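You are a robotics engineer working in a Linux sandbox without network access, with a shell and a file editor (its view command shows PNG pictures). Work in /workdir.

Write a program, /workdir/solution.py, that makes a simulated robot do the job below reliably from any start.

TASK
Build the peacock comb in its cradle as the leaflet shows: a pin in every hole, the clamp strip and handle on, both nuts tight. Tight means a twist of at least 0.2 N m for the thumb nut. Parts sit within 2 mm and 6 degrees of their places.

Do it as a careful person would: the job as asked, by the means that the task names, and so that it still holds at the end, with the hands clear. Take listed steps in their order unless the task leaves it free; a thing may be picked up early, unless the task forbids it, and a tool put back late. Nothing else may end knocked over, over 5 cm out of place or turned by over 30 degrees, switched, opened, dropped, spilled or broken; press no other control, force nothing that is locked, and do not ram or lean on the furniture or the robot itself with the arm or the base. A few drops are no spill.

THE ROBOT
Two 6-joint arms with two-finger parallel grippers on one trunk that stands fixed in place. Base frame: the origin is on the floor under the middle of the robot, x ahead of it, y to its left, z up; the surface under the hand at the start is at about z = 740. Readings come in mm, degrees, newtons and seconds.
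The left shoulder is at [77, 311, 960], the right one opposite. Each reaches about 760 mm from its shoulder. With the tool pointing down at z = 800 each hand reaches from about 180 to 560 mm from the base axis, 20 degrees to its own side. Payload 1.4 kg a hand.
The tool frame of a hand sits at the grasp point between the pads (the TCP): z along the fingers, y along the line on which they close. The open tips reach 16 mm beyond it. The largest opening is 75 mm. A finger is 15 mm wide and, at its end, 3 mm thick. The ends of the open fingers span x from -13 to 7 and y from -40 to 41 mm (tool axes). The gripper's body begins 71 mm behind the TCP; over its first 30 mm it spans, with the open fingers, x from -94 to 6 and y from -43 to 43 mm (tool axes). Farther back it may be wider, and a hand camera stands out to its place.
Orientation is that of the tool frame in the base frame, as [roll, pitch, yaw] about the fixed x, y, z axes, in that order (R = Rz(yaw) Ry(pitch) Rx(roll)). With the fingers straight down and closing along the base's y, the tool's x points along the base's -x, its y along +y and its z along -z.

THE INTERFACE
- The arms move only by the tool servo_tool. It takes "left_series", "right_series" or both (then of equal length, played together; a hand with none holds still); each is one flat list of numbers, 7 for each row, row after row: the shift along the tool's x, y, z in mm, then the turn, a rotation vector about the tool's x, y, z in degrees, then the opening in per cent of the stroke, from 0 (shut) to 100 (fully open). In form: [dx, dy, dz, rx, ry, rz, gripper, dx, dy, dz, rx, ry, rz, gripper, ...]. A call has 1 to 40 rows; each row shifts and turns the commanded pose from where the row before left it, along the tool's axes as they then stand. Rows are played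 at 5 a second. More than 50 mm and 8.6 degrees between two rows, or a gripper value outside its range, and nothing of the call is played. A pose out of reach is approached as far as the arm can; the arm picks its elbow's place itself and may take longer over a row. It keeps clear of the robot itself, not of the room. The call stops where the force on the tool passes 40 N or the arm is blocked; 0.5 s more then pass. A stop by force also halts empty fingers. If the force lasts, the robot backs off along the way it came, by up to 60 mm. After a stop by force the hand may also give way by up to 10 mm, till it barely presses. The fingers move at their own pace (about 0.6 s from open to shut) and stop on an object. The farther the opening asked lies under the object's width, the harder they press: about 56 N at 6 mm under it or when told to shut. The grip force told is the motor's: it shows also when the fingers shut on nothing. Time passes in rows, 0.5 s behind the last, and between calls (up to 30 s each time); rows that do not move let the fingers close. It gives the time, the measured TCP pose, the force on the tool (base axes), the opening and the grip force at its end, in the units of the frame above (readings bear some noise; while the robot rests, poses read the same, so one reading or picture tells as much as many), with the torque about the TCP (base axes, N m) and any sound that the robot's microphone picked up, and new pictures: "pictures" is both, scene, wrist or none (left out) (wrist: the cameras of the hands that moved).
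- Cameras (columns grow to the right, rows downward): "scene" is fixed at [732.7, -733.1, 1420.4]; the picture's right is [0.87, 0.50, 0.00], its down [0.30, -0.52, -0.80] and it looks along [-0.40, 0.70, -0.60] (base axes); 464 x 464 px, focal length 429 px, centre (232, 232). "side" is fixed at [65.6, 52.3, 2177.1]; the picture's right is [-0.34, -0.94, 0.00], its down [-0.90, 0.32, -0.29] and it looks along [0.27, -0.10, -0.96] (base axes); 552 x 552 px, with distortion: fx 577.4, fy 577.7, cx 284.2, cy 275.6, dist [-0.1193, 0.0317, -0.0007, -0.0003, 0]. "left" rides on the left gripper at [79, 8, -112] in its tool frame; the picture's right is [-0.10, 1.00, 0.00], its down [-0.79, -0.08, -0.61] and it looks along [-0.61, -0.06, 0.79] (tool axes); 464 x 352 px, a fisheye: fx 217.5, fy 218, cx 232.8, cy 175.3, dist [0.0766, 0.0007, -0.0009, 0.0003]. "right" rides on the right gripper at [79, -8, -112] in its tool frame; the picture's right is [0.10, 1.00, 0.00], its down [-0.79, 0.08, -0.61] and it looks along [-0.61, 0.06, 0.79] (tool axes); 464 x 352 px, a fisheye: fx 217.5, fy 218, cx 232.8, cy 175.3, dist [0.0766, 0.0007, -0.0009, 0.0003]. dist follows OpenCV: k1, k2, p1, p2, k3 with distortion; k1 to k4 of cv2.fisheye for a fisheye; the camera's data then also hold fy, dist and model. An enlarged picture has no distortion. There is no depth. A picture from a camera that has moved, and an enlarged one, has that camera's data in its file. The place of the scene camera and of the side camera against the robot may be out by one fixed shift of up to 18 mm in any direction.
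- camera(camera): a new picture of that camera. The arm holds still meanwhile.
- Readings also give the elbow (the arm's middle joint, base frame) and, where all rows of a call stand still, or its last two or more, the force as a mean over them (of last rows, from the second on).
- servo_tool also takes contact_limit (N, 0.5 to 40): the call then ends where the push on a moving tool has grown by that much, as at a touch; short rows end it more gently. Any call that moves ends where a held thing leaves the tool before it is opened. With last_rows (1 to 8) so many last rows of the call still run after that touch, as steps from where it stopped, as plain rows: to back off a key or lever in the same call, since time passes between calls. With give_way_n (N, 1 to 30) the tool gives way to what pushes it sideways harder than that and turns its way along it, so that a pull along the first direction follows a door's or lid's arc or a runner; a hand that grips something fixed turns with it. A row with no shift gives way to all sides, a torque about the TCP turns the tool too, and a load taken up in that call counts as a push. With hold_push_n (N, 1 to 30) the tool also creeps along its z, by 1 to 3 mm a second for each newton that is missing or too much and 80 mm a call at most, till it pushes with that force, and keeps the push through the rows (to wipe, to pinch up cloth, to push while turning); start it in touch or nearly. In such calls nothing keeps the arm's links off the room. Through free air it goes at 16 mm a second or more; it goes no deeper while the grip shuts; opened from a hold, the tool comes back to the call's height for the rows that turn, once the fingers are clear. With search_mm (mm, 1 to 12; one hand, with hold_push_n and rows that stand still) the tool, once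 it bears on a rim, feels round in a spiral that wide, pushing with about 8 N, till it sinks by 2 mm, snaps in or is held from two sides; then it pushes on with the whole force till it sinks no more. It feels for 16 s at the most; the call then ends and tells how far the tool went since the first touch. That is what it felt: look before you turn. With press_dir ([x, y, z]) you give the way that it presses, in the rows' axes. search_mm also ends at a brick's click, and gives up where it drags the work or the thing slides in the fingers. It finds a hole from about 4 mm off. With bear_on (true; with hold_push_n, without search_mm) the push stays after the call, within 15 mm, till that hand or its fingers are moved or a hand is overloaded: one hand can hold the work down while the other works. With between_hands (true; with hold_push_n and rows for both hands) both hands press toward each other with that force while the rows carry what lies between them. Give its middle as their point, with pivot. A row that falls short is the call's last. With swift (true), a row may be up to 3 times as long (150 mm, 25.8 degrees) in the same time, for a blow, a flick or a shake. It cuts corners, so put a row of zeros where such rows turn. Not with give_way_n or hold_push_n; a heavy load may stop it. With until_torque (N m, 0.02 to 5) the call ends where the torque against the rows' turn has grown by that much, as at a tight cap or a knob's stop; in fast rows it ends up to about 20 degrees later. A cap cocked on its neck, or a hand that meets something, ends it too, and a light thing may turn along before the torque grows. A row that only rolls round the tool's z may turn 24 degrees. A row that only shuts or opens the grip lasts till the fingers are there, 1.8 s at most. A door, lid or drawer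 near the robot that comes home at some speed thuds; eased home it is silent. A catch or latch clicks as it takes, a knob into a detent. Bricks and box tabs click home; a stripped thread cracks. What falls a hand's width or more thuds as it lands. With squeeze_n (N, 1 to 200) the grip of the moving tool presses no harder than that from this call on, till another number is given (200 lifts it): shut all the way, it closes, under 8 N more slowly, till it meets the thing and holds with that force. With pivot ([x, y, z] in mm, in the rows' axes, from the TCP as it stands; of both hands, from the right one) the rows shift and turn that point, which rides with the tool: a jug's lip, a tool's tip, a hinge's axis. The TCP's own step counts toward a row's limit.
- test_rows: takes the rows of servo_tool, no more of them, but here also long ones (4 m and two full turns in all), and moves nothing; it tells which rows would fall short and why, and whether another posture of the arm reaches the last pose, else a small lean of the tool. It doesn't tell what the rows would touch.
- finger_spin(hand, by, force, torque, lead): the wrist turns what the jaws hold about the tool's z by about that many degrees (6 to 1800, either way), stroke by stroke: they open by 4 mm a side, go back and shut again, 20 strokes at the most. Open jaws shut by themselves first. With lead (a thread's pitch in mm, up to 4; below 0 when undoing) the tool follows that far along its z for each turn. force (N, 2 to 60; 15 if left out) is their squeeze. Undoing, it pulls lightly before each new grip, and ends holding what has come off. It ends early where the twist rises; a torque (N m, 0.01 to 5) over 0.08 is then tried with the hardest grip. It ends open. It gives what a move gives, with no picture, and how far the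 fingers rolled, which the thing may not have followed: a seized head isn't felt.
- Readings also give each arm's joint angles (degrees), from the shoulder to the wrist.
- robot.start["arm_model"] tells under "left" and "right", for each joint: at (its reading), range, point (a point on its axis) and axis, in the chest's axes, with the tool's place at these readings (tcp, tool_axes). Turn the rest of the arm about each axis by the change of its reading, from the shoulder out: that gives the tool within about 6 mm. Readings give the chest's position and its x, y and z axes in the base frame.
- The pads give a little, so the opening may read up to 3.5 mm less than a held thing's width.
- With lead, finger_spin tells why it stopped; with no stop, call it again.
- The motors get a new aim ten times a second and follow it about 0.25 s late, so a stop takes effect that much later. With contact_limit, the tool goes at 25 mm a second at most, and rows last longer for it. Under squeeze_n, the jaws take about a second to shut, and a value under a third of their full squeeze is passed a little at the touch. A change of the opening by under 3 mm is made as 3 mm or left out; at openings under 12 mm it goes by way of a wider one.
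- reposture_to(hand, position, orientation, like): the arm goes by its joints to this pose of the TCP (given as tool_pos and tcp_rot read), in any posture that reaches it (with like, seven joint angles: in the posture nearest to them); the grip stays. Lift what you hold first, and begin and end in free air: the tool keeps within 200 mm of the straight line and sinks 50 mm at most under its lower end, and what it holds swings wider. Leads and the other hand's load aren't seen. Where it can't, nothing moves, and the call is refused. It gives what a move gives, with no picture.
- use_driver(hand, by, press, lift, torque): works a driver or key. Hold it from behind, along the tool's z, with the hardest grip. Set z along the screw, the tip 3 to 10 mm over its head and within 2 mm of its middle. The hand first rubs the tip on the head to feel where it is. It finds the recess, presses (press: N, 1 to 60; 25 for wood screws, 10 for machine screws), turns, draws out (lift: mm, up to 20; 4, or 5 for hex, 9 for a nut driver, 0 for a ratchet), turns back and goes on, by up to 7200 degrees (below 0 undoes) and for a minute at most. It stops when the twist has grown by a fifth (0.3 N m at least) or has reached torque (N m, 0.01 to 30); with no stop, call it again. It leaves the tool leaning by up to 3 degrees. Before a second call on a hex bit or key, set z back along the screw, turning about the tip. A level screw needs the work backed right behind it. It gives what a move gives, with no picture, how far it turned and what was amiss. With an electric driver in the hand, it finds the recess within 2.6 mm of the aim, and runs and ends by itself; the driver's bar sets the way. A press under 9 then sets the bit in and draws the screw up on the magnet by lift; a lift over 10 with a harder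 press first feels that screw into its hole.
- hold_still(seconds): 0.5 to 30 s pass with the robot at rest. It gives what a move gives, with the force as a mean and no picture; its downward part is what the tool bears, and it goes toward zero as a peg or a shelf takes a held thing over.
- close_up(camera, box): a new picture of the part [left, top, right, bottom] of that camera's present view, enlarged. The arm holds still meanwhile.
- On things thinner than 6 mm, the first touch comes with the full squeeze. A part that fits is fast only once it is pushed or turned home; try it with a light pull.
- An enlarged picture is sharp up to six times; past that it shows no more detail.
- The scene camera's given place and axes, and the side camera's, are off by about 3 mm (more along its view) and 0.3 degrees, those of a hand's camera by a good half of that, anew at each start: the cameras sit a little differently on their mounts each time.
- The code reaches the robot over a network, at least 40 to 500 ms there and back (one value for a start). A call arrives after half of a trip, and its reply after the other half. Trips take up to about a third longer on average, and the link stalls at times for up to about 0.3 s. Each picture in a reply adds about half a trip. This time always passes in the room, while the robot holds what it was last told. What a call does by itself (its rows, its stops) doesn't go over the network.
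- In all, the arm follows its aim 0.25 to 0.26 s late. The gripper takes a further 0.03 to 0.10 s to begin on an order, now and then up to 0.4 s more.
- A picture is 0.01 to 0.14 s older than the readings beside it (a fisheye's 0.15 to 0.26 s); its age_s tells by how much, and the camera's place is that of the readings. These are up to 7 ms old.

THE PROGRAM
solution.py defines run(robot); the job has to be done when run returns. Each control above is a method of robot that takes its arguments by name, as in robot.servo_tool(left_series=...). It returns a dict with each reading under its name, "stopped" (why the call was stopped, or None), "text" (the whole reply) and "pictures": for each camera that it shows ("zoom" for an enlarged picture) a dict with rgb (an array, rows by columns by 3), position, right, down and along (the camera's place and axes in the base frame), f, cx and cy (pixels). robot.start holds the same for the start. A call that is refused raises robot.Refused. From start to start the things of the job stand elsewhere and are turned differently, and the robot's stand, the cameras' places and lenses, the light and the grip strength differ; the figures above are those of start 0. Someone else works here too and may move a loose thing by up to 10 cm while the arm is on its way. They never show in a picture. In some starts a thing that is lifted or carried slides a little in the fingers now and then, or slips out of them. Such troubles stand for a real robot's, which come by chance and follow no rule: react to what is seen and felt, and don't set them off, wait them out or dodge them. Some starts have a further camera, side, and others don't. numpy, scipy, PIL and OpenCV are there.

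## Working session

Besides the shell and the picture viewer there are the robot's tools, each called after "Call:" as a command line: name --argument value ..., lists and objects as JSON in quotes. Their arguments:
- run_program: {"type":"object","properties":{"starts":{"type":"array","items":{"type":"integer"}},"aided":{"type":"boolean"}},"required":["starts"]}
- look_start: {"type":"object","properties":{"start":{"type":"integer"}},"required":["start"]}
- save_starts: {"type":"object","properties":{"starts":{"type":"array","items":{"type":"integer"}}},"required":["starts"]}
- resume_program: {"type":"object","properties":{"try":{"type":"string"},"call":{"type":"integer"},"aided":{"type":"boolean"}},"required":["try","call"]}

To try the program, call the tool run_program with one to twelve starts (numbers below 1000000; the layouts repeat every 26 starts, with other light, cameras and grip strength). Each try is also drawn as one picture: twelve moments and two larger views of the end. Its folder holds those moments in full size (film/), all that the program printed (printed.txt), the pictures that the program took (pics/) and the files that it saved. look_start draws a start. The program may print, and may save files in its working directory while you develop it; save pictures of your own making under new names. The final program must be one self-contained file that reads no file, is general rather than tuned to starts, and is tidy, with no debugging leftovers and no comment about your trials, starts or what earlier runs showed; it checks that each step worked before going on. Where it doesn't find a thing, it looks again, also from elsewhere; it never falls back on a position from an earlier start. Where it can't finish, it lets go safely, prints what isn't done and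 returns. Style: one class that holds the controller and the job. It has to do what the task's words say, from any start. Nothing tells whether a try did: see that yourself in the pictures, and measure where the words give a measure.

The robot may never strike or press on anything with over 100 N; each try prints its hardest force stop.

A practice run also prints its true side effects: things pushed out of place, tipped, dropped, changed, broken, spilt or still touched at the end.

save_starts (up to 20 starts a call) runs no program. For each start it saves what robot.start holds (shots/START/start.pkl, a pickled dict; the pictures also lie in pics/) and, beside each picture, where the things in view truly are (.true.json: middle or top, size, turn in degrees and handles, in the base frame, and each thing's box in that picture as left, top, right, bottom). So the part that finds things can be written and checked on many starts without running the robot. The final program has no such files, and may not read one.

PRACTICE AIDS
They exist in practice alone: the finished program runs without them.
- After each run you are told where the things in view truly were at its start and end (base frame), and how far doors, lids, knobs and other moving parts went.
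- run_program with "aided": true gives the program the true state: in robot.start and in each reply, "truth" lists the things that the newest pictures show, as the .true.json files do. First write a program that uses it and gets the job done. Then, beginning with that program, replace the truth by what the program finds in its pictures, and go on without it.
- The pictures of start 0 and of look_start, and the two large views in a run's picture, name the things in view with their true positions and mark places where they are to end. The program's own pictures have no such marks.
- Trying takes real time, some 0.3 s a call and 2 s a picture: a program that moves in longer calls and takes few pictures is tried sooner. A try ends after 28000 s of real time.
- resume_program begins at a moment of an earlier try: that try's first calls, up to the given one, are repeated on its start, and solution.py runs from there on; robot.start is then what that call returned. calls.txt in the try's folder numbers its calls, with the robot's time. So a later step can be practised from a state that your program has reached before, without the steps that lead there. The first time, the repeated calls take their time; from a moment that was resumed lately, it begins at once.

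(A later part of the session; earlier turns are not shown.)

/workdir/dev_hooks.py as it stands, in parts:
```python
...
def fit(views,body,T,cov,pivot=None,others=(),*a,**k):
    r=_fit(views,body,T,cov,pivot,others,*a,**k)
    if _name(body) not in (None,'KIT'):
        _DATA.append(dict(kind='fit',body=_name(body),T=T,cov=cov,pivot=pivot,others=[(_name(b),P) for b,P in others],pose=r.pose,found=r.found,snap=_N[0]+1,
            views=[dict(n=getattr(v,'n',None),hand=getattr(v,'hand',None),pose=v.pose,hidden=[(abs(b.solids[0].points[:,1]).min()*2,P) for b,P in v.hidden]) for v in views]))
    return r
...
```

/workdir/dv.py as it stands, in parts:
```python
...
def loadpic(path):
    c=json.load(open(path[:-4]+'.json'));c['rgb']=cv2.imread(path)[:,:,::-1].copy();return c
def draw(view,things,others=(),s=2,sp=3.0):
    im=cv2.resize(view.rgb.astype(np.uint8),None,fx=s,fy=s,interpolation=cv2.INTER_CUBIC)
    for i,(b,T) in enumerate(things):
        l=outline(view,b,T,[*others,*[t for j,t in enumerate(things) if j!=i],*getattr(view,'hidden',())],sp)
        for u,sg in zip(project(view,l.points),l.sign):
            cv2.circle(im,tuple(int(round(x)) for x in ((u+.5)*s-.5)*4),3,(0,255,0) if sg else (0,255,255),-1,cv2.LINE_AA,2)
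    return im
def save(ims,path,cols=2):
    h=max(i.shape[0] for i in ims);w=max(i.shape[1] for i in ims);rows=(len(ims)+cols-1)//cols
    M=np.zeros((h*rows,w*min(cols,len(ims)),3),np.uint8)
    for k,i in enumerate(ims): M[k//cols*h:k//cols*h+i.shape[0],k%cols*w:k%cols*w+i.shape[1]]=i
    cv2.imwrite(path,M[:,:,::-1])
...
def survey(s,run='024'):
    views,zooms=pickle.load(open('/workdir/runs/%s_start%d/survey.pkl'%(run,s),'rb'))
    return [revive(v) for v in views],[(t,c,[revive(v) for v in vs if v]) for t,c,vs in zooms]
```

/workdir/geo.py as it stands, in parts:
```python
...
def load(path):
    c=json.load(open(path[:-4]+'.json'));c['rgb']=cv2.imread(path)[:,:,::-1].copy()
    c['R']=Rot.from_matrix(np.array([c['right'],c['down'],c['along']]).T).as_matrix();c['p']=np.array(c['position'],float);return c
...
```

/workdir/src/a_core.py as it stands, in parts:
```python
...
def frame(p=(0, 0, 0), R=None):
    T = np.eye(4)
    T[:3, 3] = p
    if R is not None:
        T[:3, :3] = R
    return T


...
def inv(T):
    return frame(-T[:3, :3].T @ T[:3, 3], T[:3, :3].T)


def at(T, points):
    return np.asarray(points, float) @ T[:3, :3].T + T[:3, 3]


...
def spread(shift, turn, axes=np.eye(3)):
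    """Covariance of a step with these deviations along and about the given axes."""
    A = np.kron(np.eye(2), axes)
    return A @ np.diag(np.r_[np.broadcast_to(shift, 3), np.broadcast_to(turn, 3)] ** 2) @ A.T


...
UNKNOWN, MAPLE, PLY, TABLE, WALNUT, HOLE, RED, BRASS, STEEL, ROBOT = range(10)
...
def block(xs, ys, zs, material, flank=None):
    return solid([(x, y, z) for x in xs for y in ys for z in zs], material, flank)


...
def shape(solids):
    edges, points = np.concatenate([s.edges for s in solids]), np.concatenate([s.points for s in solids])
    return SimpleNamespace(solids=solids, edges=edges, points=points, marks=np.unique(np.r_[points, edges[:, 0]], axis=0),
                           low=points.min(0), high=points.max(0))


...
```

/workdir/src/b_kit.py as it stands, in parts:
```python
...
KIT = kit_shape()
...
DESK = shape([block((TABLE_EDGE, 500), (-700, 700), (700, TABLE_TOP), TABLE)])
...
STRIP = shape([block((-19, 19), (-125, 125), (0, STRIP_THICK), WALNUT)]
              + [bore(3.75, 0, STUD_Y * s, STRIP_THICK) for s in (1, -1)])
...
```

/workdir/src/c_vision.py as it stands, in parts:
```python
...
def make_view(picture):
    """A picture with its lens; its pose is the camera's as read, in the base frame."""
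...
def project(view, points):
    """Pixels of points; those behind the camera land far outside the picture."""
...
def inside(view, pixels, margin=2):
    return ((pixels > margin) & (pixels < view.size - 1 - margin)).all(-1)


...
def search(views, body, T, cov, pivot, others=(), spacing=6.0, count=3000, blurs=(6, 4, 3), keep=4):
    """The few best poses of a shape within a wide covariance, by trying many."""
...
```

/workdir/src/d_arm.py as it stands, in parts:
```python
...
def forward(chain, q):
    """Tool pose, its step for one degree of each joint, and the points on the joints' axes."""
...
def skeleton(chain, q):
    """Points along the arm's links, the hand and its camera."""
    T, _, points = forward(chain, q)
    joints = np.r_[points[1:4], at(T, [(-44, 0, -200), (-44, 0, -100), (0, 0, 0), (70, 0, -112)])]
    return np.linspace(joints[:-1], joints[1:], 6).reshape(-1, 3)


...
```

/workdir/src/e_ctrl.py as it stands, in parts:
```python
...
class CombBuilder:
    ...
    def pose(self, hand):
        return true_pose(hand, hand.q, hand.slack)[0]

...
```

```bash
cd /workdir; sed -n 251,500p src/f_job.py
```

```text
    def line_up(self, hand, entry):
        """Brings the load just over its entry pose, so that sinking takes it there."""
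        for _ in range(6):
            G, slide = self.hover(hand, entry @ inv(hand.grip), 6)
            leads = at(G @ hand.grip, hand.load.kind.leads)
            weigh = demands(G, leads, 0.8, 2.5, 2.5, slide[:3] + np.cross(slide[3:] * DEG, leads.mean(0) - G[:3, 3]))
            miss = np.linalg.norm(weigh @ between(self.pose(hand), G, G[:3, 3]))
            log('   miss', miss)
            if miss < 1.4:
                return
            before = hand.q
            self.trim(hand, G, weigh)
            if hand.q is before:
                return
            self.watch_load(hand)

    def offset(self, thing, goal):
        """How far a thing's leading points lie beside and above those of its goal, and its tilt against it."""
        goal = max((goal @ frame(R=R) for R in thing.kind.turns), key=lambda T: T[:3, 0] @ thing.pose[:3, 0])
        off = at(thing.pose, thing.kind.leads) - at(goal, thing.kind.leads)
        return np.linalg.norm(off[:, :2], axis=1).max(), off[:, 2].max(), np.arccos(min(1, thing.pose[2, 2])) / DEG

    def sits(self, thing, goal):
        beside, above, tilt = self.offset(thing, goal)
        log('   sits', beside, above, tilt)
        return beside < 3 and abs(above) < 2 and tilt < 5

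    def insert(self, hand, goal):
        """Starts the load into its hole or onto its studs, and lowers it home."""
        thing = hand.load
        entry = frame(Z * (thing.kind.entry - goal[2, 3])) @ goal
        self.travel(hand, frame(Z * 15) @ entry @ inv(hand.grip), picture=True)
        self.stand_by(self.other(hand), np.r_[goal[:2, 3], 835])
        for _ in range(4):
            self.watch_load(hand)
            self.line_up(hand, entry)
            self.sink(hand, thing.pose[2, 3] - entry[2, 3] + min(8, entry[2, 3] - goal[2, 3] - 1))
            self.watch_load(hand)
            beside, above, _ = self.offset(thing, entry)
            log('   entered', beside, above)
            if beside < 2.5 and above < -2.5:
                self.play(hand, self.line(hand, goal @ inv(hand.grip), 4), picture=True, free=False)
                self.watch_load(hand)
                if self.offset(thing, goal)[1] < 4:
                    return
            self.rise(hand, entry[2, 3] + 14 - at(thing.pose, thing.kind.leads * (1, 1, 0))[:, 2].min(), True)
        raise Unfinished(f'the {thing.kind.name} does not go in')

    def back_off(self, hand, gap):
        self.play(hand, gap=gap)
        T = self.pose(hand)
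        self.play(hand, self.line(hand, frame(way_out(T) * 40) @ T), picture=True)

    def let_go(self, hand):
        thing, hand.load = hand.load, None
        self.back_off(hand, thing.kind.opening)

    def lay_down(self, hand, place):
        """Lets the load go just over the board; it is then to be found anew."""
        thing = hand.load
        self.travel(hand, frame(Z * 20) @ place @ inv(hand.grip), picture=True)
        with suppress(Unfinished):
            self.watch_load(hand)
        G = place @ inv(hand.grip)
        self.play(hand, self.line(hand, frame(Z * 3) @ G, 5))
        self.sink(hand, max(1, at(thing.pose, thing.kind.body.points)[:, 2].min() - BOARD_TOP))
        self.let_go(hand)
        thing.last, thing.pose = None, None

    def recover(self, goal):
        """Frees both hands after a mishap."""
        for hand in self.hands:
            if hand.load:
                thing = hand.load
                self.rise(hand, np.clip(thing.kind.entry + 14 - thing.pose[2, 3], 5, 70))
                places = self.free_places(thing, goal, [lay for lays in thing.kind.lays for lay in lays], False)
                place = self.easiest(hand, thing, places, inv(hand.grip), 60.0)[1]
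                if place is None:
                    self.let_go(hand)
                    thing.pose = None
                else:
                    self.lay_down(hand, place)
            elif hand.gap < 1:
                self.back_off(hand, PINS.opening)

    def mount(self, thing, goal):
        """Puts a part in its place, with fresh tries after a mishap."""
        reason = f'the {thing.kind.name} does not stay in its place'
        for _ in range(8):
            if thing.pose is None:
                self.survey(thing, goal)
            if self.sits(thing, goal):
                thing.loose = False
                dump(self)
                return
            way = direct = self.plan_direct(thing, thing.pose, goal)
            if direct is None or direct.cost > 5:
                way = self.plan_detour(thing, goal, direct.cost - 3 if direct else 60) or direct
            if way is None:
                raise Unfinished(f'the {thing.kind.name} lies where no hand can take it')
            log('PLAN', thing.kind.name, 'direct' if way is direct else 'DETOUR', way.hand.name, way.cost, (way.start @ way.hold)[:3, 2], (way.goal @ way.hold)[:3, 2], way.goal[:3, 3])
            try:
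                self.take(thing, way)
                if way is direct:
                    self.insert(way.hand, way.goal)
                    self.let_go(way.hand)
                    self.confirm(self.hands, thing, spread((1, 1, 2), 1))
                else:
                    self.lay_down(way.hand, way.goal)
            except Unfinished as mishap:
                reason = mishap
                log('MISHAP', mishap)
                self.recover(goal)
        raise Unfinished(reason)

    # ------------------------------------------------------------ turning the nuts

    def sweep(self, hand, nut):
        """The widest run of holds round a nut, 5 degrees apart, in the order of tightening."""
        place = frame(nut.pose[:3, 3])
        middle, best = self.heading(hand, nut.pose[:3, 3]), (-20.0, None)
        for pitch in range(16, 47, 6):
            holds = [grip(Z * 9, PAD, middle + a, pitch) for a in range(100, -101, -5)]
            costs = np.array([self.strain(hand, place @ hold) + 100 * (self.room(hand, place @ hold, NUT_CLEAR, nut) < 1.5) for hold in holds])
            for count in range(27, 10, -4):
                for k in range(len(holds) - count + 1):
                    score = count / 4 - costs[k:k + count].max() - ((pitch - 20) / 12) ** 2
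                    if score > best[0]:
                        best = (score, holds[k:k + count])
        if best[1] is None:
            raise Unfinished('no hand can turn the thumb nut')
        log('SWEEP', hand.name, best[0], len(best[1]), best[1][0][:3, 2])
        return best[1]

    def through(self, hand, poses):
        path = [hand.q]
        for T in poses:
            path.append(self.posture(hand, T, path[-1])[0])
        return path[1:]

    def stroke(self, hand, nut, holds, pace, most, twist):
        """Turns a nut by one grip, a few holds at a time; tells whether it has taken the twist."""
        if not self.close_on(hand, frame(nut.pose[:3, 3]) @ holds[0], NUTS.width):
            self.back_off(hand, NUT_CLEAR)
            raise Unfinished('the fingers do not get hold of the thumb nut')
        start = self.pose(hand)
        axis, count = at(start, PAD), min(len(holds) - 1, int(most / 5) + 1)
        poses = [nudge(np.array([0, 0, -0.03, 0, 0, -5]) * k, axis) @ start for k in range(1, count + 1)]
        twists = []
        for k in range(0, count, pace):
            ran = self.play(hand, self.through(hand, poses[k:k + pace]), free=False)
            moment = self.reply[hand.name + '_moment'][2]
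            twists.append(moment - np.median(nut.idle or [moment]))
            if nut.pose[2, 3] > NUT_SEAT + 1.2 or not nut.idle:
                nut.idle.append(moment)
            if not ran or twists[-1] > twist or sum(t > twist / 2 for t in twists) > 3:
                break
        by = -between(start, self.pose(hand), axis)[5]
        log('STROKE', by, np.array(twists), 'z', nut.pose[2, 3])
        self.play(hand, gap=NUT_CLEAR)
        nut.pose = frame(-Z * by / 360 * THREAD_PITCH) @ nut.pose
        place = frame(nut.pose[:3, 3])
        self.play(hand, self.through(hand, [place @ hold for hold in holds[max(0, round(by / 5) - 1)::-1]]), picture=True)
        return max(twists) > 0.8 * twist

    def screw(self, hand, nut, height, twist):
        """Turns a nut down to a height, or till it takes a twist above that of running free."""
        holds = self.sweep(hand, nut)
        G = frame(nut.pose[:3, 3]) @ holds[0]
        self.travel(hand, frame(Z * 25) @ G, NUT_CLEAR, True)
        self.play(hand, self.line(hand, G, 5), picture=True)
        for _ in range(60):
            reckoned = nut.pose[2, 3]
            self.confirm([hand], nut, spread((0.5, 0.5, 0.4), 0.5))
            nut.pose = frame(np.r_[nut.pose[:2, 3], (reckoned + nut.pose[2, 3]) / 2])
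            left = (nut.pose[2, 3] - height) / THREAD_PITCH * 360
            if left < 20 or self.stroke(hand, nut, holds, 9 if nut.pose[2, 3] > NUT_SEAT + 1.2 else 2, left, twist):
                self.back_off(hand, NUT_CLEAR)
                return left >= 20
        self.back_off(hand, NUT_CLEAR)
        raise Unfinished('a thumb nut does not run down its stud')

    def tighten(self, hand, nut, twist):
        if not self.screw(hand, nut, NUT_SEAT - 2, twist):
            raise Unfinished('a thumb nut does not get tight')

    # ------------------------------------------------------------ the job

    def nearest(self, kind, goal):
        loose = [t for t in self.things if t.kind is kind and t.loose]
        return min(loose, key=lambda t: np.inf if t.pose is None else abs(t.pose[1, 3] - goal[1, 3]))

    def get_ready(self):
        self.find_kit()
        for hand in self.hands:
            self.park(hand)
        for hand in self.hands:
            self.calibrate(hand)
            self.stand_by(hand, Z * HANDLE_SEAT)

    def put_pins(self):
        for hole in NEAR_ROW + FAR_ROW:
            goal = frame((*hole, BAR_TOP))
            self.mount(self.nearest(PINS, goal), goal)

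    def put_strip(self):
        self.mount(self.nearest(STRIPS, np.eye(4)), frame(Z * STRIP_SEAT))

    def put_handle(self):
        self.mount(self.nearest(HANDLES, np.eye(4)), frame(Z * HANDLE_SEAT))

    def put_nuts(self):
        """The strip rocks on the outer pins, so the first nut waits just over its seat till the second bears."""
        for hand, height in zip(self.hands, (NUT_SEAT + 0.6, NUT_SEAT - 2)):
            goal = frame((0, STUD_Y * hand.side, THREAD_TOP))
            hand.nut = self.nearest(NUTS, goal)
            self.mount(hand.nut, goal)
            self.screw(hand, hand.nut, height, SNUG)

    def tighten_nuts(self):
        for hand in (*self.hands, self.hands[0]):
            self.tighten(hand, hand.nut, TIGHT)

    def build(self):
        steps = [('finding the kit', self.get_ready), ('the pins', self.put_pins), ('the clamp strip', self.put_strip),
                 ('the handle', self.put_handle), ('the thumb nuts', self.put_nuts), ('tightening the nuts', self.tighten_nuts)]
        try:
            while steps:
                steps[0][1]()
                steps.pop(0)
                dump(self)
            print('The comb is built and both nuts are tight.')
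        except (Unfinished, self.robot.Refused) as reason:
            print(f'Not done: {", ".join(name for name, _ in steps)} ({reason}).')
        with suppress(Unfinished, self.robot.Refused):
            self.recover(np.eye(4))
        for hand in self.hands:
            with suppress(Unfinished, self.robot.Refused):
                self.park(hand)


def run(robot):
    CombBuilder(robot).build()
```

```bash
cd /workdir; cat tmp/pr.py; cat exp/e11.py; cat dv.py; cat tmp/plan.py; grep -E "PLAN|MISHAP|!!" runs/025_start5/dev.txt | tail -12 | cut -c1-260
```

```text
exec(open('/workdir/dv.py').read())
import re,collections
chain,out=pickle.load(open('runs/026_start0/probe.pkl','rb'))
print(collections.Counter(re.sub(r'[\d.]+','N',t)[:150] for p,t in out).most_common(8))
B=[];F=[]
for p,t in out:
    m=re.search(r"rows? (\d+)[^;]*?: the arm would meet the robot's body",t)
    if m: B.append(p[int(m.group(1))-1]);F+=list(p[:max(0,int(m.group(1))-2)][::-3])
    elif 'short' not in t: F+=list(p[::-3])
print(len(B),len(F));pickle.dump((chain,B,F),open('tmp/pr.pkl','wb'))
for q in B[:30]:
    T,_,pts=forward(chain,q);print(q.round(),'wr',pts[3].round(),pts[4].round(),'tcp',T[:3,3].round(),'cam',at(T,(79,0,-112)).round(),'body',at(T,(-94,0,-85)).round())


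def run(robot):
    b=CombBuilder(robot);b.find_kit();h=b.hands[0]
    b.travel(h,h.to_kit@frame((400,100,930),lean(-25,25)))
    rng=np.random.default_rng(1);out=[]
    while len(out)<260:
        p=np.array([rng.uniform(200,380),rng.uniform(-150,450),rng.uniform(750,900)])
        R=spin(Z*rng.uniform(-70,50))@spin(-Y*rng.uniform(10,80))@np.diag([-1.,1,-1])@spin(Z*rng.uniform(-150,150))
        q,m=inverse(h.chain,frame(p,R),h.q,3)
        if m>0.5 or skeleton(h.chain,q)[12:,0].min()>200: continue
        path=[h.q+(q-h.q)*k/36 for k in range(1,37)];A=h.aim;rows=[]
        for x in path:
            T=forward(h.chain,x)[0];D=inv(A)@T;rows+=[*D[:3,3],*turn_of(D[:3,:3]),100];A=T
        try: r=robot._r.test_rows(left_series=[float(v) for v in rows])
        except robot.Refused as e: log('REF',e);continue
        out.append((np.array(path),r['text']))
        if len(out)<6: log(r['text'])
    pickle.dump((h.chain,out),open('probe.pkl','wb'))
"""dev helpers"""
import json,pickle,glob,time,sys
exec(''.join(open(f).read() for f in sorted(glob.glob('/workdir/src/[a-d]_*.py'))))
np.set_printoptions(precision=2,suppress=True,linewidth=220)
def loadpic(path):
    c=json.load(open(path[:-4]+'.json'));c['rgb']=cv2.imread(path)[:,:,::-1].copy();return c
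def draw(view,things,others=(),s=2,sp=3.0):
    im=cv2.resize(view.rgb.astype(np.uint8),None,fx=s,fy=s,interpolation=cv2.INTER_CUBIC)
    for i,(b,T) in enumerate(things):
        l=outline(view,b,T,[*others,*[t for j,t in enumerate(things) if j!=i],*getattr(view,'hidden',())],sp)
        for u,sg in zip(project(view,l.points),l.sign):
            cv2.circle(im,tuple(int(round(x)) for x in ((u+.5)*s-.5)*4),3,(0,255,0) if sg else (0,255,255),-1,cv2.LINE_AA,2)
    return im
def save(ims,path,cols=2):
    h=max(i.shape[0] for i in ims);w=max(i.shape[1] for i in ims);rows=(len(ims)+cols-1)//cols
    M=np.zeros((h*rows,w*min(cols,len(ims)),3),np.uint8)
    for k,i in enumerate(ims): M[k//cols*h:k//cols*h+i.shape[0],k%cols*w:k%cols*w+i.shape[1]]=i
    cv2.imwrite(path,M[:,:,::-1])
def tcp(r,h): return frame(r[h+'_tool_pos'],Rotation.from_euler('xyz',r[h+'_tcp_rot'],degrees=True).as_matrix())
def revive(v):
    if v is None: return None
    v.rgb=v.rgb.astype(np.float32);v.smooth=cv2.GaussianBlur(v.rgb,(0,0),0.6);v.hidden=[(hand_shape(round(g)),P) for g,P in v.hidden];return v
def survey(s,run='024'):
    views,zooms=pickle.load(open('/workdir/runs/%s_start%d/survey.pkl'%(run,s),'rb'))
    return [revive(v) for v in views],[(t,c,[revive(v) for v in vs if v]) for t,c,vs in zooms]
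import json,pickle,glob,time,sys
exec(''.join(open(f).read() for f in sorted(glob.glob('/workdir/src/*.py'))))
np.set_printoptions(precision=2,suppress=True,linewidth=220)
log=print
def snap(*a): pass
def setup(s):
    st=pickle.load(open('/workdir/shots/%d/start.pkl'%s,'rb'));b=CombBuilder(SimpleNamespace(start=st))
    tr={}
    for f in glob.glob('/workdir/shots/%d/pics/*true.json'%s):
        j=json.load(open(f))
        for t in (j if isinstance(j,list) else j['things']): tr[(t['name'],tuple(t['centre']))]=t
    y0=[t for t in tr.values() if t['name']=='clamp strip'][0]['centre'][1]-200
    for h in b.hands: h.to_kit=frame((-511,-y0,0))
    b.things[0].pose=frame((-105,200,761));k=2
    for t in tr.values():
        c=np.array(t['centre'])-(511,y0,0)
        if t['name']=='comb handle':
            R=spin(Z*(t['yaw']+90))@spin(Y*t['tilt']*(t['tilt']>10)*SG);b.things[1].pose=frame(c-R@(Z*22),R)
        if t['name']=='thumb nut':
            R=spin(-Y*t['tilt']);b.things[k].pose=frame(c-R@(Z*7.5),R);k+=1
    if s==1: b.things[1].pose=pickle.load(open('/workdir/tmp/h1.pkl','rb'))
    return b,y0
SG=1
def show(tag,w,t0):
    if not w: print('  ',tag,'NONE','%.1fs'%(time.time()-t0));return
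    print('  ',tag,w.hand.name,'%.1f'%w.cost,'pick',(w.start@w.hold)[:3,2],'put',(w.goal@w.hold)[:3,2],'at',w.goal[:3,3].round(),w.goal[:3,2],'%.1fs'%(time.time()-t0))
if __name__=='__main__':
  for s in map(int,sys.argv[2:]):
    b,y0=setup(s);print('START',s,y0)
    for hole in NEAR_ROW+FAR_ROW:
        g=frame((*hole,BAR_TOP));t=b.nearest(PINS,g)
        if 'p' in sys.argv[1]:
            t0=time.time();show('pin %d'%t.pose[1,3],b.plan_direct(t,t.pose,g),t0)
        t.pose=g;t.loose=False
    for K,g in ((STRIPS,frame(Z*STRIP_SEAT)),(HANDLES,frame(Z*HANDLE_SEAT)),(NUTS,frame((0,108,838))),(NUTS,frame((0,-108,838)))):
        t=b.nearest(K,g)
        if t.pose is None: print('  missing',K.name);continue
        if K.name[0] in sys.argv[1]:
          for k in range(3):
            t0=time.time();w=b.plan_direct(t,t.pose,g);show('%s %s tilt %.0f'%(K.name,t.pose[:2,3].round(),np.arccos(t.pose[2,2])/DEG),w,t0)
            if w: break
            t0=time.time()
            try: w=b.plan_detour(t,g)
            except Unfinished as e: print('   FAIL',e,time.time()-t0);break
            show('  detour',w,t0)
            P=w.goal
            if P[2,2]>0.85: R=spin(Z*np.arctan2(-P[0,1],P[1,1])/DEG);t.pose=lying(K,R,np.r_[at(P,K.middle)[:2],753])
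            else: t.pose=P
        t.pose=g;t.loose=False
        if K is NUTS and 's' in sys.argv[1]:
            t.pose=frame(g[:3,3]*(1,1,0)+Z*NUT_SEAT);t0=time.time();b.sweep(b.hands[int(g[1,3]<0)],t);print('   %.1fs'%(time.time()-t0))
PLAN thumb nut DETOUR left 3.2557921936830656 [ 0.68  0.   -0.73] [ 0.56  0.32 -0.77] [-106.08   89.37  755.05]
  !! call 363 servo_tool None ["left hand out of reach, approached as far as the arm can: row 1 (row 1: the arm would meet the robot's body; short by 3.0 mm and 0.0 degrees)"]
MISHAP the left arm was stopped on its way
PLAN thumb nut DETOUR left 3.2512149309259466 [ 0.68  0.   -0.73] [ 0.56  0.32 -0.77] [-106.08   89.37  755.05]
  !! call 365 servo_tool None ["left hand out of reach, approached as far as the arm can: row 1 (row 1: the arm would meet the robot's body; short by 4.0 mm and 0.0 degrees)"]
MISHAP the left arm was stopped on its way
PLAN thumb nut DETOUR left 3.2521924634097052 [ 0.68  0.   -0.73] [ 0.56  0.32 -0.77] [-106.08   89.37  755.05]
  !! call 367 servo_tool None ["left hand out of reach, approached as far as the arm can: row 1 (row 1: the arm would meet the robot's body; short by 4.0 mm and 0.0 degrees)"]
MISHAP the left arm was stopped on its way
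PLAN thumb nut DETOUR left 3.2532821244259833 [ 0.68  0.   -0.73] [ 0.56  0.32 -0.77] [-106.08   89.37  755.05]
  !! call 369 servo_tool None ["left hand out of reach, approached as far as the arm can: row 1 (row 1: the arm would meet the robot's body; short by 4.0 mm and 0.0 degrees)"]
MISHAP the left arm was stopped on its way
```

View /workdir/start0/pics/000_scene.png

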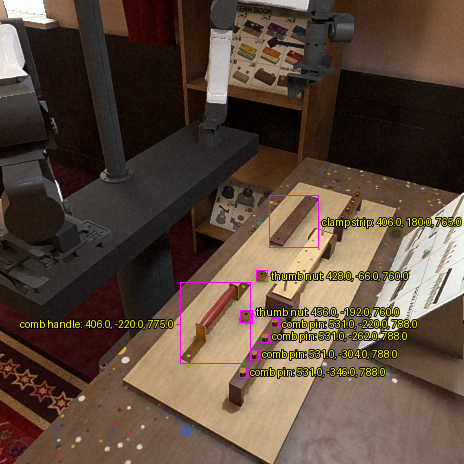

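```bash
cd /workdir; cat > tmp/pr2.py <<'E'
exec(open('/workdir/dv.py').read())
chain,B,F=pickle.load(open('tmp/pr.pkl','rb'))
print(chain.points,chain.limits)
def pts(q):
    T,_,p=forward(chain,q)
    return np.r_[skeleton(chain,q),at(T,[(93,0,-112),(-94,0,-85),(-44,48,-85),(-44,-48,-85)])]
def dist(q,beam_x,beam_z,mast):
    P=pts(q)[6:]
    d1=np.hypot(np.maximum(P[:,0]-beam_x,0),np.maximum(P[:,2]-beam_z,0)).min()
    d2=np.hypot(P[:,0]-mast,P[:,1]).min()
    return d1,d2
DB=np.array([dist(q,110,900,0) for q in B]);DF=np.array([dist(q,110,900,0) for q in F])
for q,d in sorted(zip(map(tuple,B),map(tuple,DB)),key=lambda t:-min(t[1][0]/60,t[1][1]/170))[:22]:
    q=np.array(q);T,_,p=forward(chain,q);print(q.round(),np.round(d),'el',p[2].round(),'wr',p[3].round(),'tcp',T[:3,3].round(),'cam',at(T,(79,0,-112)).round())
for a,b in product((40,50,60,70,80),(140,160,180,200)):
    print(a,b,'blocked missed',((DB[:,0]>a)&(DB[:,1]>b)).sum(),'free lost',((DF[:,0]<a)|(DF[:,1]<b)).sum())
E
python3 tmp/pr2.py
```

```text
[[  59.9  300.   919.1]
 [  76.9  310.5  960. ]
 [  96.3  322.6 1223. ]
 [ 309.4  454.7 1250.6]
 [ 343.4  475.7 1176.8]
 [ 309.7  455.5 1141.3]] [[-148.  173.]
 [ -88.  118.]
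 [   2.  175.]
 [ -88.   88.]
 [   2.  178.]
 [-118.  118.]]
[ 28.  48. 162. -67. 149. -93.] [ 78. 281.] el [ 252.  200. 1136.] wr [188. 233. 894.] tcp [332. 344. 798.] cam [242. 329. 900.]
[-51.  62. 144. -67.  27.  79.] [ 77. 366.] el [ 220.  496. 1083.] wr [187. 456. 837.] tcp [359. 401. 747.] cam [253. 372. 828.]
[-44.  13. 148.  -1.  75.  14.] [ 75. 333.] el [ 117.  355. 1217.] wr [ 215.  450. 1005.] tcp [278. 438. 772.] cam [192. 369. 853.]
[ 23.  -2. 169. -29. 143.  25.] [ 73. 289.] el [  72.  295. 1224.] wr [174. 251. 998.] tcp [309. 325. 829.] cam [191. 257. 813.]
[ 55.   7. 156. -15.  98. -59.] [ 73. 207.] el [  89.  259. 1222.] wr [ 165.  152. 1007.] tcp [275. 101. 798.] cam [260. 211. 877.]
[ 54.  48. 143. -28. 149. -47.] [ 70. 200.] el [ 189.  125. 1136.] wr [194. 118. 883.] tcp [327. 205. 748.] cam [225. 232. 836.]
[-31.  -0. 158.  -6.  80.  17.] [ 69. 318.] el [  75.  309. 1224.] wr [ 203.  385. 1020.] tcp [289. 388. 793.] cam [188. 322. 858.]
[-47.  25. 138.  13.  29. -10.] [ 66. 343.] el [ 150.  397. 1199.] wr [236. 490. 981.] tcp [318. 369. 818.] cam [187. 381. 855.]
[ 63.  47.  86.  62. 135.  88.] [ 69. 188.] el [ 157.  111. 1141.] wr [ 259.  -84. 1018.] tcp [308.   9. 804.] cam [189. -56. 827.]
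[ 63.  19. 124.  39. 112. -72.] [ 80. 188.] el [ 109.  206. 1210.] wr [ 198.   32. 1049.] tcp [278.  99. 838.] cam [294. 128. 971.]
[-50.  42. 133.  12.  37.  -1.] [ 66. 355.] el [ 187.  450. 1156.] wr [241. 512. 918.] tcp [299. 377. 750.] cam [185. 382. 825.]
[ 64.  30. 120.  11.  93. -81.] [ 80. 187.] el [ 128.  162. 1188.] wr [ 204.    7. 1004.] tcp [283. -32. 777.] cam [325.  44. 883.]
[ 62.  46. 136. -59. 118. -57.] [ 71. 187.] el [ 157.  114. 1143.] wr [181.  68. 897.] tcp [352. -22. 765.] cam [296.  98. 800.]
[-34.   4. 152.   0.  59.   0.] [ 64. 323.] el [  91.  321. 1223.] wr [ 221.  409. 1026.] tcp [309. 366. 810.] cam [185. 351. 865.]
[ 65.  55.  74.  76. 141.  95.] [ 73. 181.] el [ 159.   86. 1112.] wr [ 255. -121. 1004.] tcp [312.   0. 810.] cam [192. -67. 815.]
[ 64.  16. 145. -18. 106. -81.] [ 72. 175.] el [ 100.  216. 1214.] wr [ 159.   94. 1001.] tcp [292.  17. 818.] cam [295. 115. 914.]
[ 67.  36. 117.  -1. 138.  27.] [ 67. 174.] el [ 129.  139. 1174.] wr [194. -11. 982.] tcp [317. -21. 786.] cam [185.  14. 796.]
[ 67.  51.  73.  46. 127.  93.] [ 73. 172.] el [ 148.   91. 1124.] wr [ 239. -127. 1036.] tcp [ 313. -139.  806.] cam [ 192. -186.  848.]
[ 67.  36. 106.  21.  93. -73.] [ 81. 172.] el [ 128.  139. 1174.] wr [ 206.  -45. 1019.] tcp [276. -78. 789.] cam [317.   1. 892.]
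[ 54.  29. 122.  -8.  82.  31.] [ 62. 172.] el [ 147.  179. 1190.] wr [ 247.   40. 1005.] tcp [276. -77. 794.] cam [184.  10. 846.]
[ 60.  -1. 152. -23. 114.   6.] [ 59. 190.] el [  69.  285. 1224.] wr [ 154.  139. 1037.] tcp [284.  42. 860.] cam [175. 124. 861.]
[ 67.  28. 133. -42. 123.  24.] [ 68. 166.] el [ 116.  166. 1192.] wr [167.  42. 979.] tcp [303. -91. 833.] cam [184. -30. 809.]
40 140 blocked missed 47 free lost 70
40 160 blocked missed 35 free lost 94
40 180 blocked missed 18 free lost 171
40 200 blocked missed 12 free lost 292
50 140 blocked missed 42 free lost 99
50 160 blocked missed 31 free lost 117
50 180 blocked missed 16 free lost 190
50 200 blocked missed 10 free lost 308
60 140 blocked missed 29 free lost 134
60 160 blocked missed 21 free lost 150
60 180 blocked missed 15 free lost 213
60 200 blocked missed 10 free lost 330
70 140 blocked missed 13 free lost 191
70 160 blocked missed 12 free lost 202
70 180 blocked missed 9 free lost 253
70 200 blocked missed 5 free lost 359
80 140 blocked missed 1 free lost 267
80 160 blocked missed 1 free lost 271
80 180 blocked missed 0 free lost 305
80 200 blocked missed 0 free lost 393
```

```bash
cd /workdir; ls runs/025_start0/film | head -20; ls runs/025_start0/pics | sed -n '150,175p' | tr '\n' ' '; python3 - <<'E'
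import pickle,json,glob
for s in range(16):
    st=pickle.load(open('/workdir/shots/%d/start.pkl'%s,'rb'))
    names=set()
    for f in glob.glob('/workdir/shots/%d/pics/*true.json'%s):
        j=json.load(open(f))
        for t in (j if isinstance(j,list) else j['things']): names.add(t['name'])
    print(s,st['chest position'],st['left_tool_pos'],list(st['pictures']),sorted(names) if s<2 else '')
E
```

```text
00_0s.png
01_58s.png
02_94s.png
03_155s.png
04_242s.png
05_380s.png
06_522s.png
07_723s.png
08_896s.png
09_1107s.png
10_1297s.png
11_1594s.png
121_right.png 122_zoom.json 122_zoom.png 123_zoom.json 123_zoom.png 125_right.json 125_right.png 126_zoom.json 126_zoom.png 128_zoom.json 128_zoom.png 129_right.json 129_right.png 130_zoom.json 130_zoom.png 131_right.json 131_right.png 132_zoom.json 132_zoom.png 138_right.json 138_right.png 140_right.json 140_right.png 142_zoom.json 142_zoom.png 143_zoom.json 0 [-0.1, -0.0, 960.0] [265.3, 457.3, 1010.4] ['scene', 'right', 'left', 'side'] ['clamp strip', 'comb handle', 'comb pin', 'thumb nut']
1 [-0.3, 0.1, 960.0] [276.3, 440.6, 1010.6] ['scene', 'right', 'left', 'side'] ['clamp strip', 'comb handle', 'comb pin', 'thumb nut']
2 [-0.2, 0.1, 960.0] [296.4, 152.9, 1013.5] ['scene', 'right', 'left', 'side'] 
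3 [-0.1, -0.1, 960.1] [298.8, 146.6, 1013.8] ['scene', 'right', 'left', 'side'] 
4 [-0.2, -0.1, 960.1] [269.2, 459.8, 1012.2] ['scene', 'right', 'left', 'side'] 
5 [-0.2, -0.0, 960.1] [282.5, 434.1, 1009.9] ['scene', 'right', 'left', 'side'] 
6 [0.2, 0.1, 960.0] [249.2, 480.0, 1011.8] ['scene', 'right', 'left', 'side'] 
7 [-0.2, 0.0, 960.0] [254.2, 476.8, 1012.8] ['scene', 'right', 'left', 'side'] 
8 [0.0, -0.0, 960.1] [257.3, 468.1, 1010.5] ['scene', 'right', 'left', 'side'] 
9 [0.2, 0.1, 960.0] [282.6, 175.6, 1013.5] ['scene', 'right', 'left', 'side'] 
10 [-0.0, -0.2, 960.1] [298.4, 153.7, 1013.4] ['scene', 'right', 'left', 'side'] 
11 [0.1, -0.0, 960.1] [257.3, 473.1, 1012.4] ['scene', 'right', 'left', 'side'] 
12 [0.2, -0.0, 959.9] [262.7, 78.4, 1014.0] ['scene', 'right', 'left', 'side'] 
13 [0.1, 0.0, 960.1] [253.3, 471.9, 1011.4] ['scene', 'right', 'left', 'side'] 
14 [-0.1, -0.1, 960.1] [283.1, 431.0, 1012.3] ['scene', 'right', 'left', 'side'] 
15 [0.1, 0.2, 960.2] [303.9, 135.0, 1013.9] ['scene', 'right', 'left', 'side'] 
```

```bash
cd /workdir; python3 - <<'E'
exec(open('/workdir/dv.py').read())
ims=[]
for s in (0,3):
    views,z=survey(s)
    v=views[0]
    sk=shape([block((-105-25,-105+25),(200+y-10,200+y+10),(753,761),MAPLE) for y in (-80,80)])
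    im=draw(v,[(sk,np.eye(4)),(STRIP,frame((-105,200,761)))],s=3,sp=4)
    u=project(v,np.array([[-105,200,761.]]))[0]*3
    ims.append(im[max(0,int(u[1])-220):int(u[1])+220,max(0,int(u[0])-480):int(u[0])+480])
save(ims,'tmp/a.png',1)
E
```

```text
Traceback (most recent call last):
  File "<stdin>", line 4, in <module>
  File "<string>", line 24, in survey
FileNotFoundError: [Errno 2] No such file or directory: '/workdir/runs/024_start0/survey.pkl'
```

View /workdir/tmp/a.png

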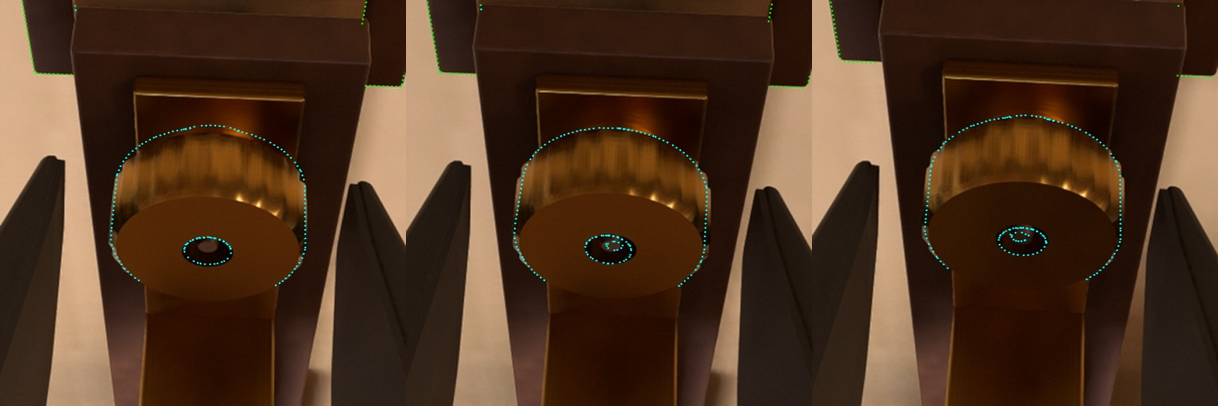

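View /workdir/runs/025_start0/film/11_1594s.png

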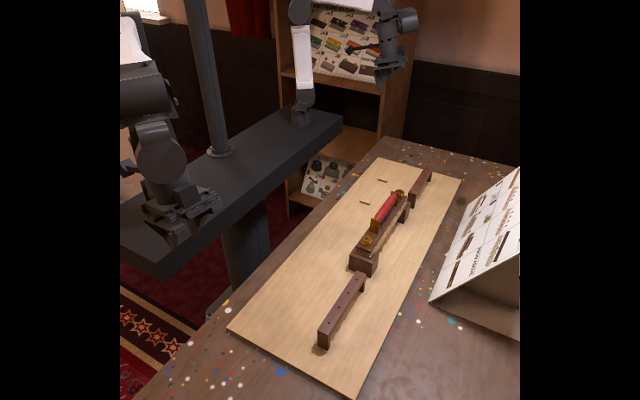

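```bash
cd /workdir; ls runs | grep 024; python3 - <<'E'
exec(open('/workdir/dv.py').read())
ims=[]
for s in (3,5):
    try: views,z=survey(s)
    except Exception as e: print(e);continue
    v=views[0]
    sk=shape([block((-105-15,-105+15),(200+y-4,200+y+4),(753,761),MAPLE) for y in (-70,70)])
    im=draw(v,[(sk,np.eye(4))],s=4,sp=2)
    u=project(v,np.array([[-105,200,761.]]))[0]*4
    ims.append(im[max(0,int(u[1])-200):int(u[1])+200,max(0,int(u[0])-600):int(u[0])+600])
save(ims,'tmp/a.png',1)
E
grep -n "look#" runs/025_start0/dev.txt | grep " l wide" | awk 'NR%8==0' | cut -c1-60 | tail -12
```

```text
024_start1
024_start12
024_start15
024_start3
024_start4
024_start5
024_start8
024_start9
65:   look#28 l wide [-0.38  0.16 -0.46  0.06  0.04  0.05] f
126:   look#55 l wide [ 0.6  -0.6   0.07  0.18 -0.06 -0.03] 
432:   look#188 l wide [-0.09 -0.13  0.32  0.02  0.04  0.05]
497:   look#216 l wide [-0.27 -0.1   0.19 -0.01  0.02  0.04]
704:   look#309 l wide [ 0.06  0.69 -0.54  0.1   0.1  -0.03]
768:   look#336 l wide [-0.51  0.44  0.24 -0.05  0.03 -0.01]
849:   look#388 l wide [-0.44  0.13  0.39 -0.07 -0.18 -0.03]
939:   look#446 l wide [-0.16  0.25  0.05 -0.05 -0.07 -0.  ]
1293:   look#668 l wide [-0.37 -0.29 -0.07 -0.03 -0.05 -0.05
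```

View /workdir/tmp/a.png

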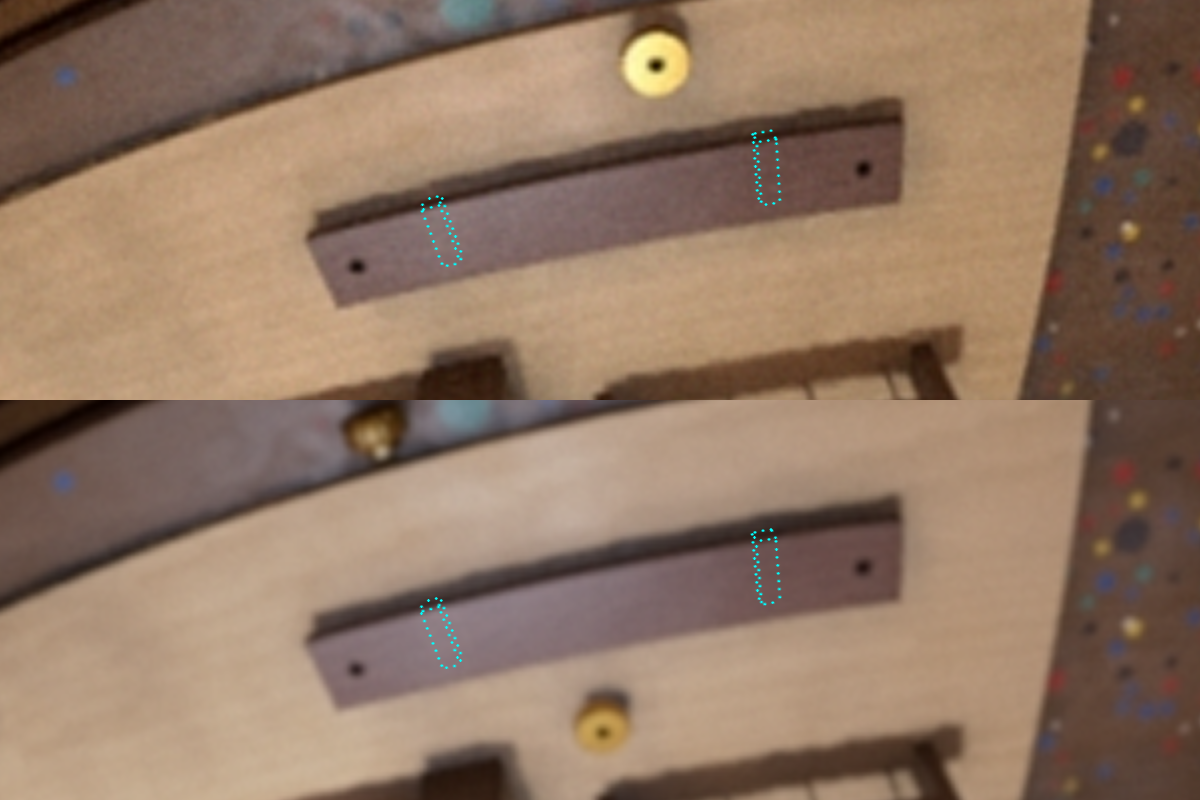

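```bash
cd /workdir; ls runs/025_start0/pics | grep -E "^(2[5-9]|3[0-3])._left.png" | tr '\n' ' '; python3 - <<'E'
exec(open('/workdir/dv.py').read())
ims=[]
fs=[f for f in sorted(glob.glob('runs/025_start0/pics/*_left.png')) if 252<int(f.split('/')[-1][:3])<335]
for f in fs:
    v=make_view(loadpic(f));v.pose=frame((-511,20,0))@v.pose
    u=project(v,np.array([[-105,130,761.],[-105,270,761.]]))
    if not inside(v,u,20).all(): continue
    cov=spread(10,3);piv=v.pose[:3,3]
    g=search([v],KIT,np.eye(4),cov,piv,[(DESK,np.eye(4))])[0];r=fit([v],KIT,np.eye(4),cov,piv,[(DESK,np.eye(4))],guess=g);v.pose=inv(r.pose)@v.pose
    print(f,r.found)
    sk=shape([block((-105-15,-105+15),(200+y-4,200+y+4),(753,761),MAPLE) for y in (-70,70)])
    im=draw(v,[(sk,np.eye(4))],s=4,sp=2)
    u=project(v,np.array([[-105,200,761.]]))[0]*4
    ims.append(im[max(0,int(u[1])-300):int(u[1])+300,max(0,int(u[0])-300):int(u[0])+300])
    if len(ims)==2: break
save(ims,'tmp/a.png',2)
E
```

```text
255_left.png 257_left.png 261_left.png 264_left.png 267_left.png 272_left.png 277_left.png 299_left.png runs/025_start0/pics/277_left.png 0.741147562847635
```

View /workdir/tmp/a.png

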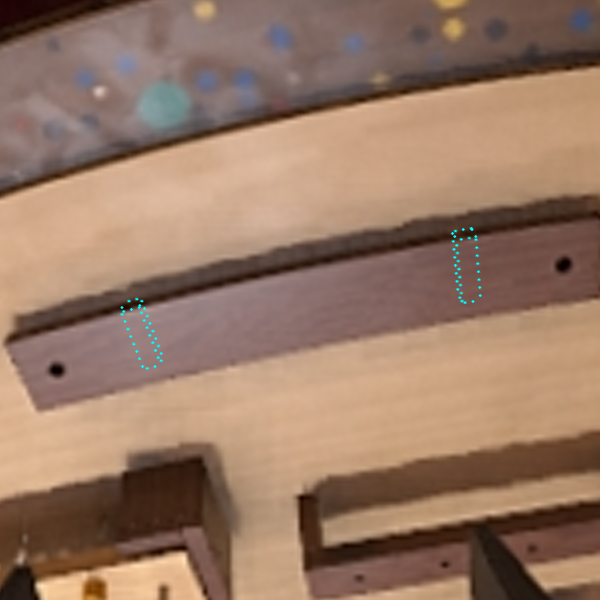

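```bash
cd /workdir; python3 - <<'E'
exec(open('/workdir/dv.py').read())
ims=[]
fs=[f for f in sorted(glob.glob('runs/025_start0/pics/*_left.png')) if 300<int(f.split('/')[-1][:3])]
for f in fs:
    v=make_view(loadpic(f));v.pose=frame((-511,20,0))@v.pose
    u=project(v,np.array([[-105,130,761.],[-105,270,761.]]))
    if not inside(v,u,25).all(): continue
    cov=spread(10,3);piv=v.pose[:3,3]
    g=search([v],KIT,np.eye(4),cov,piv,[(DESK,np.eye(4))])[0];r=fit([v],KIT,np.eye(4),cov,piv,[(DESK,np.eye(4))],guess=g);v.pose=inv(r.pose)@v.pose
    print(f,r.found)
    sk=shape([block((-105-15,-105+15),(200+y-4,200+y+4),(753,761),MAPLE) for y in (-70,70)])
    im=draw(v,[(sk,np.eye(4))],s=4,sp=2)
    u=project(v,np.array([[-105,200,761.]]))[0]*4
    ims.append(im[max(0,int(u[1])-300):int(u[1])+300,max(0,int(u[0])-300):int(u[0])+300])
    if len(ims)==2: break
save(ims,'tmp/a.png',2)
E
```

```text
Traceback (most recent call last):
  File "<stdin>", line 16, in <module>
  File "<string>", line 15, in save
ValueError: max() iterable argument is empty
```

View /workdir/tmp/a.png

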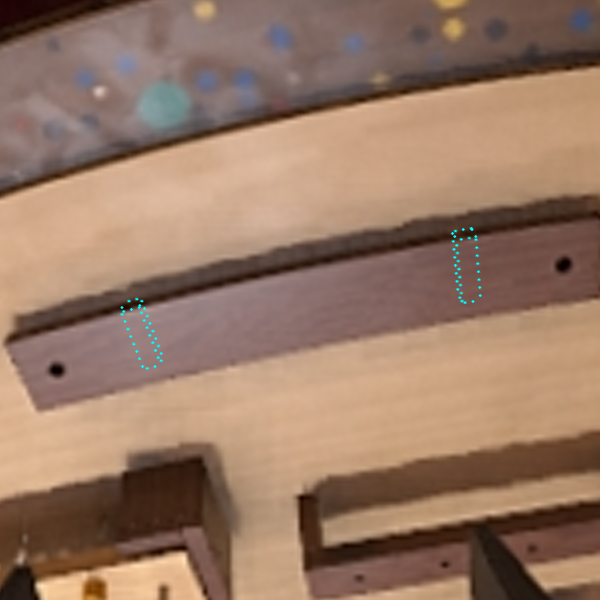

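```bash
cd /workdir; ls runs/025_start0/pics | grep png | tail -5 | tr '\n' ' '; ls runs/025_start5/pics | grep png | tail -30 | tr '\n' ' '; python3 - <<'E'
exec(open('/workdir/dv.py').read())
ims=[]
fs=[f for f in sorted(glob.glob('runs/025_start5/pics/*_left.png'))][-6:]+[f for f in sorted(glob.glob('runs/025_start0/pics/*_left.png'))][-3:]
save([cv2.imread(f)[:,:,::-1] for f in fs],'tmp/a.png',3)
E
```

```text
749_left.png 750_left.png 751_zoom.png 757_left.png 759_left.png 368_zoom.png 369_zoom.png 370_right.png 371_zoom.png 373_right.png 374_zoom.png 378_right.png 380_right.png 381_zoom.png 382_zoom.png 389_right.png 390_zoom.png 392_zoom.png 393_right.png 394_zoom.png 395_zoom.png 396_right.png 397_zoom.png 398_zoom.png 400_right.png 401_zoom.png 402_zoom.png 403_left.png 406_left.png 409_left.png 411_left.png 414_left.png 416_left.png 418_left.png 421_left.png 
```

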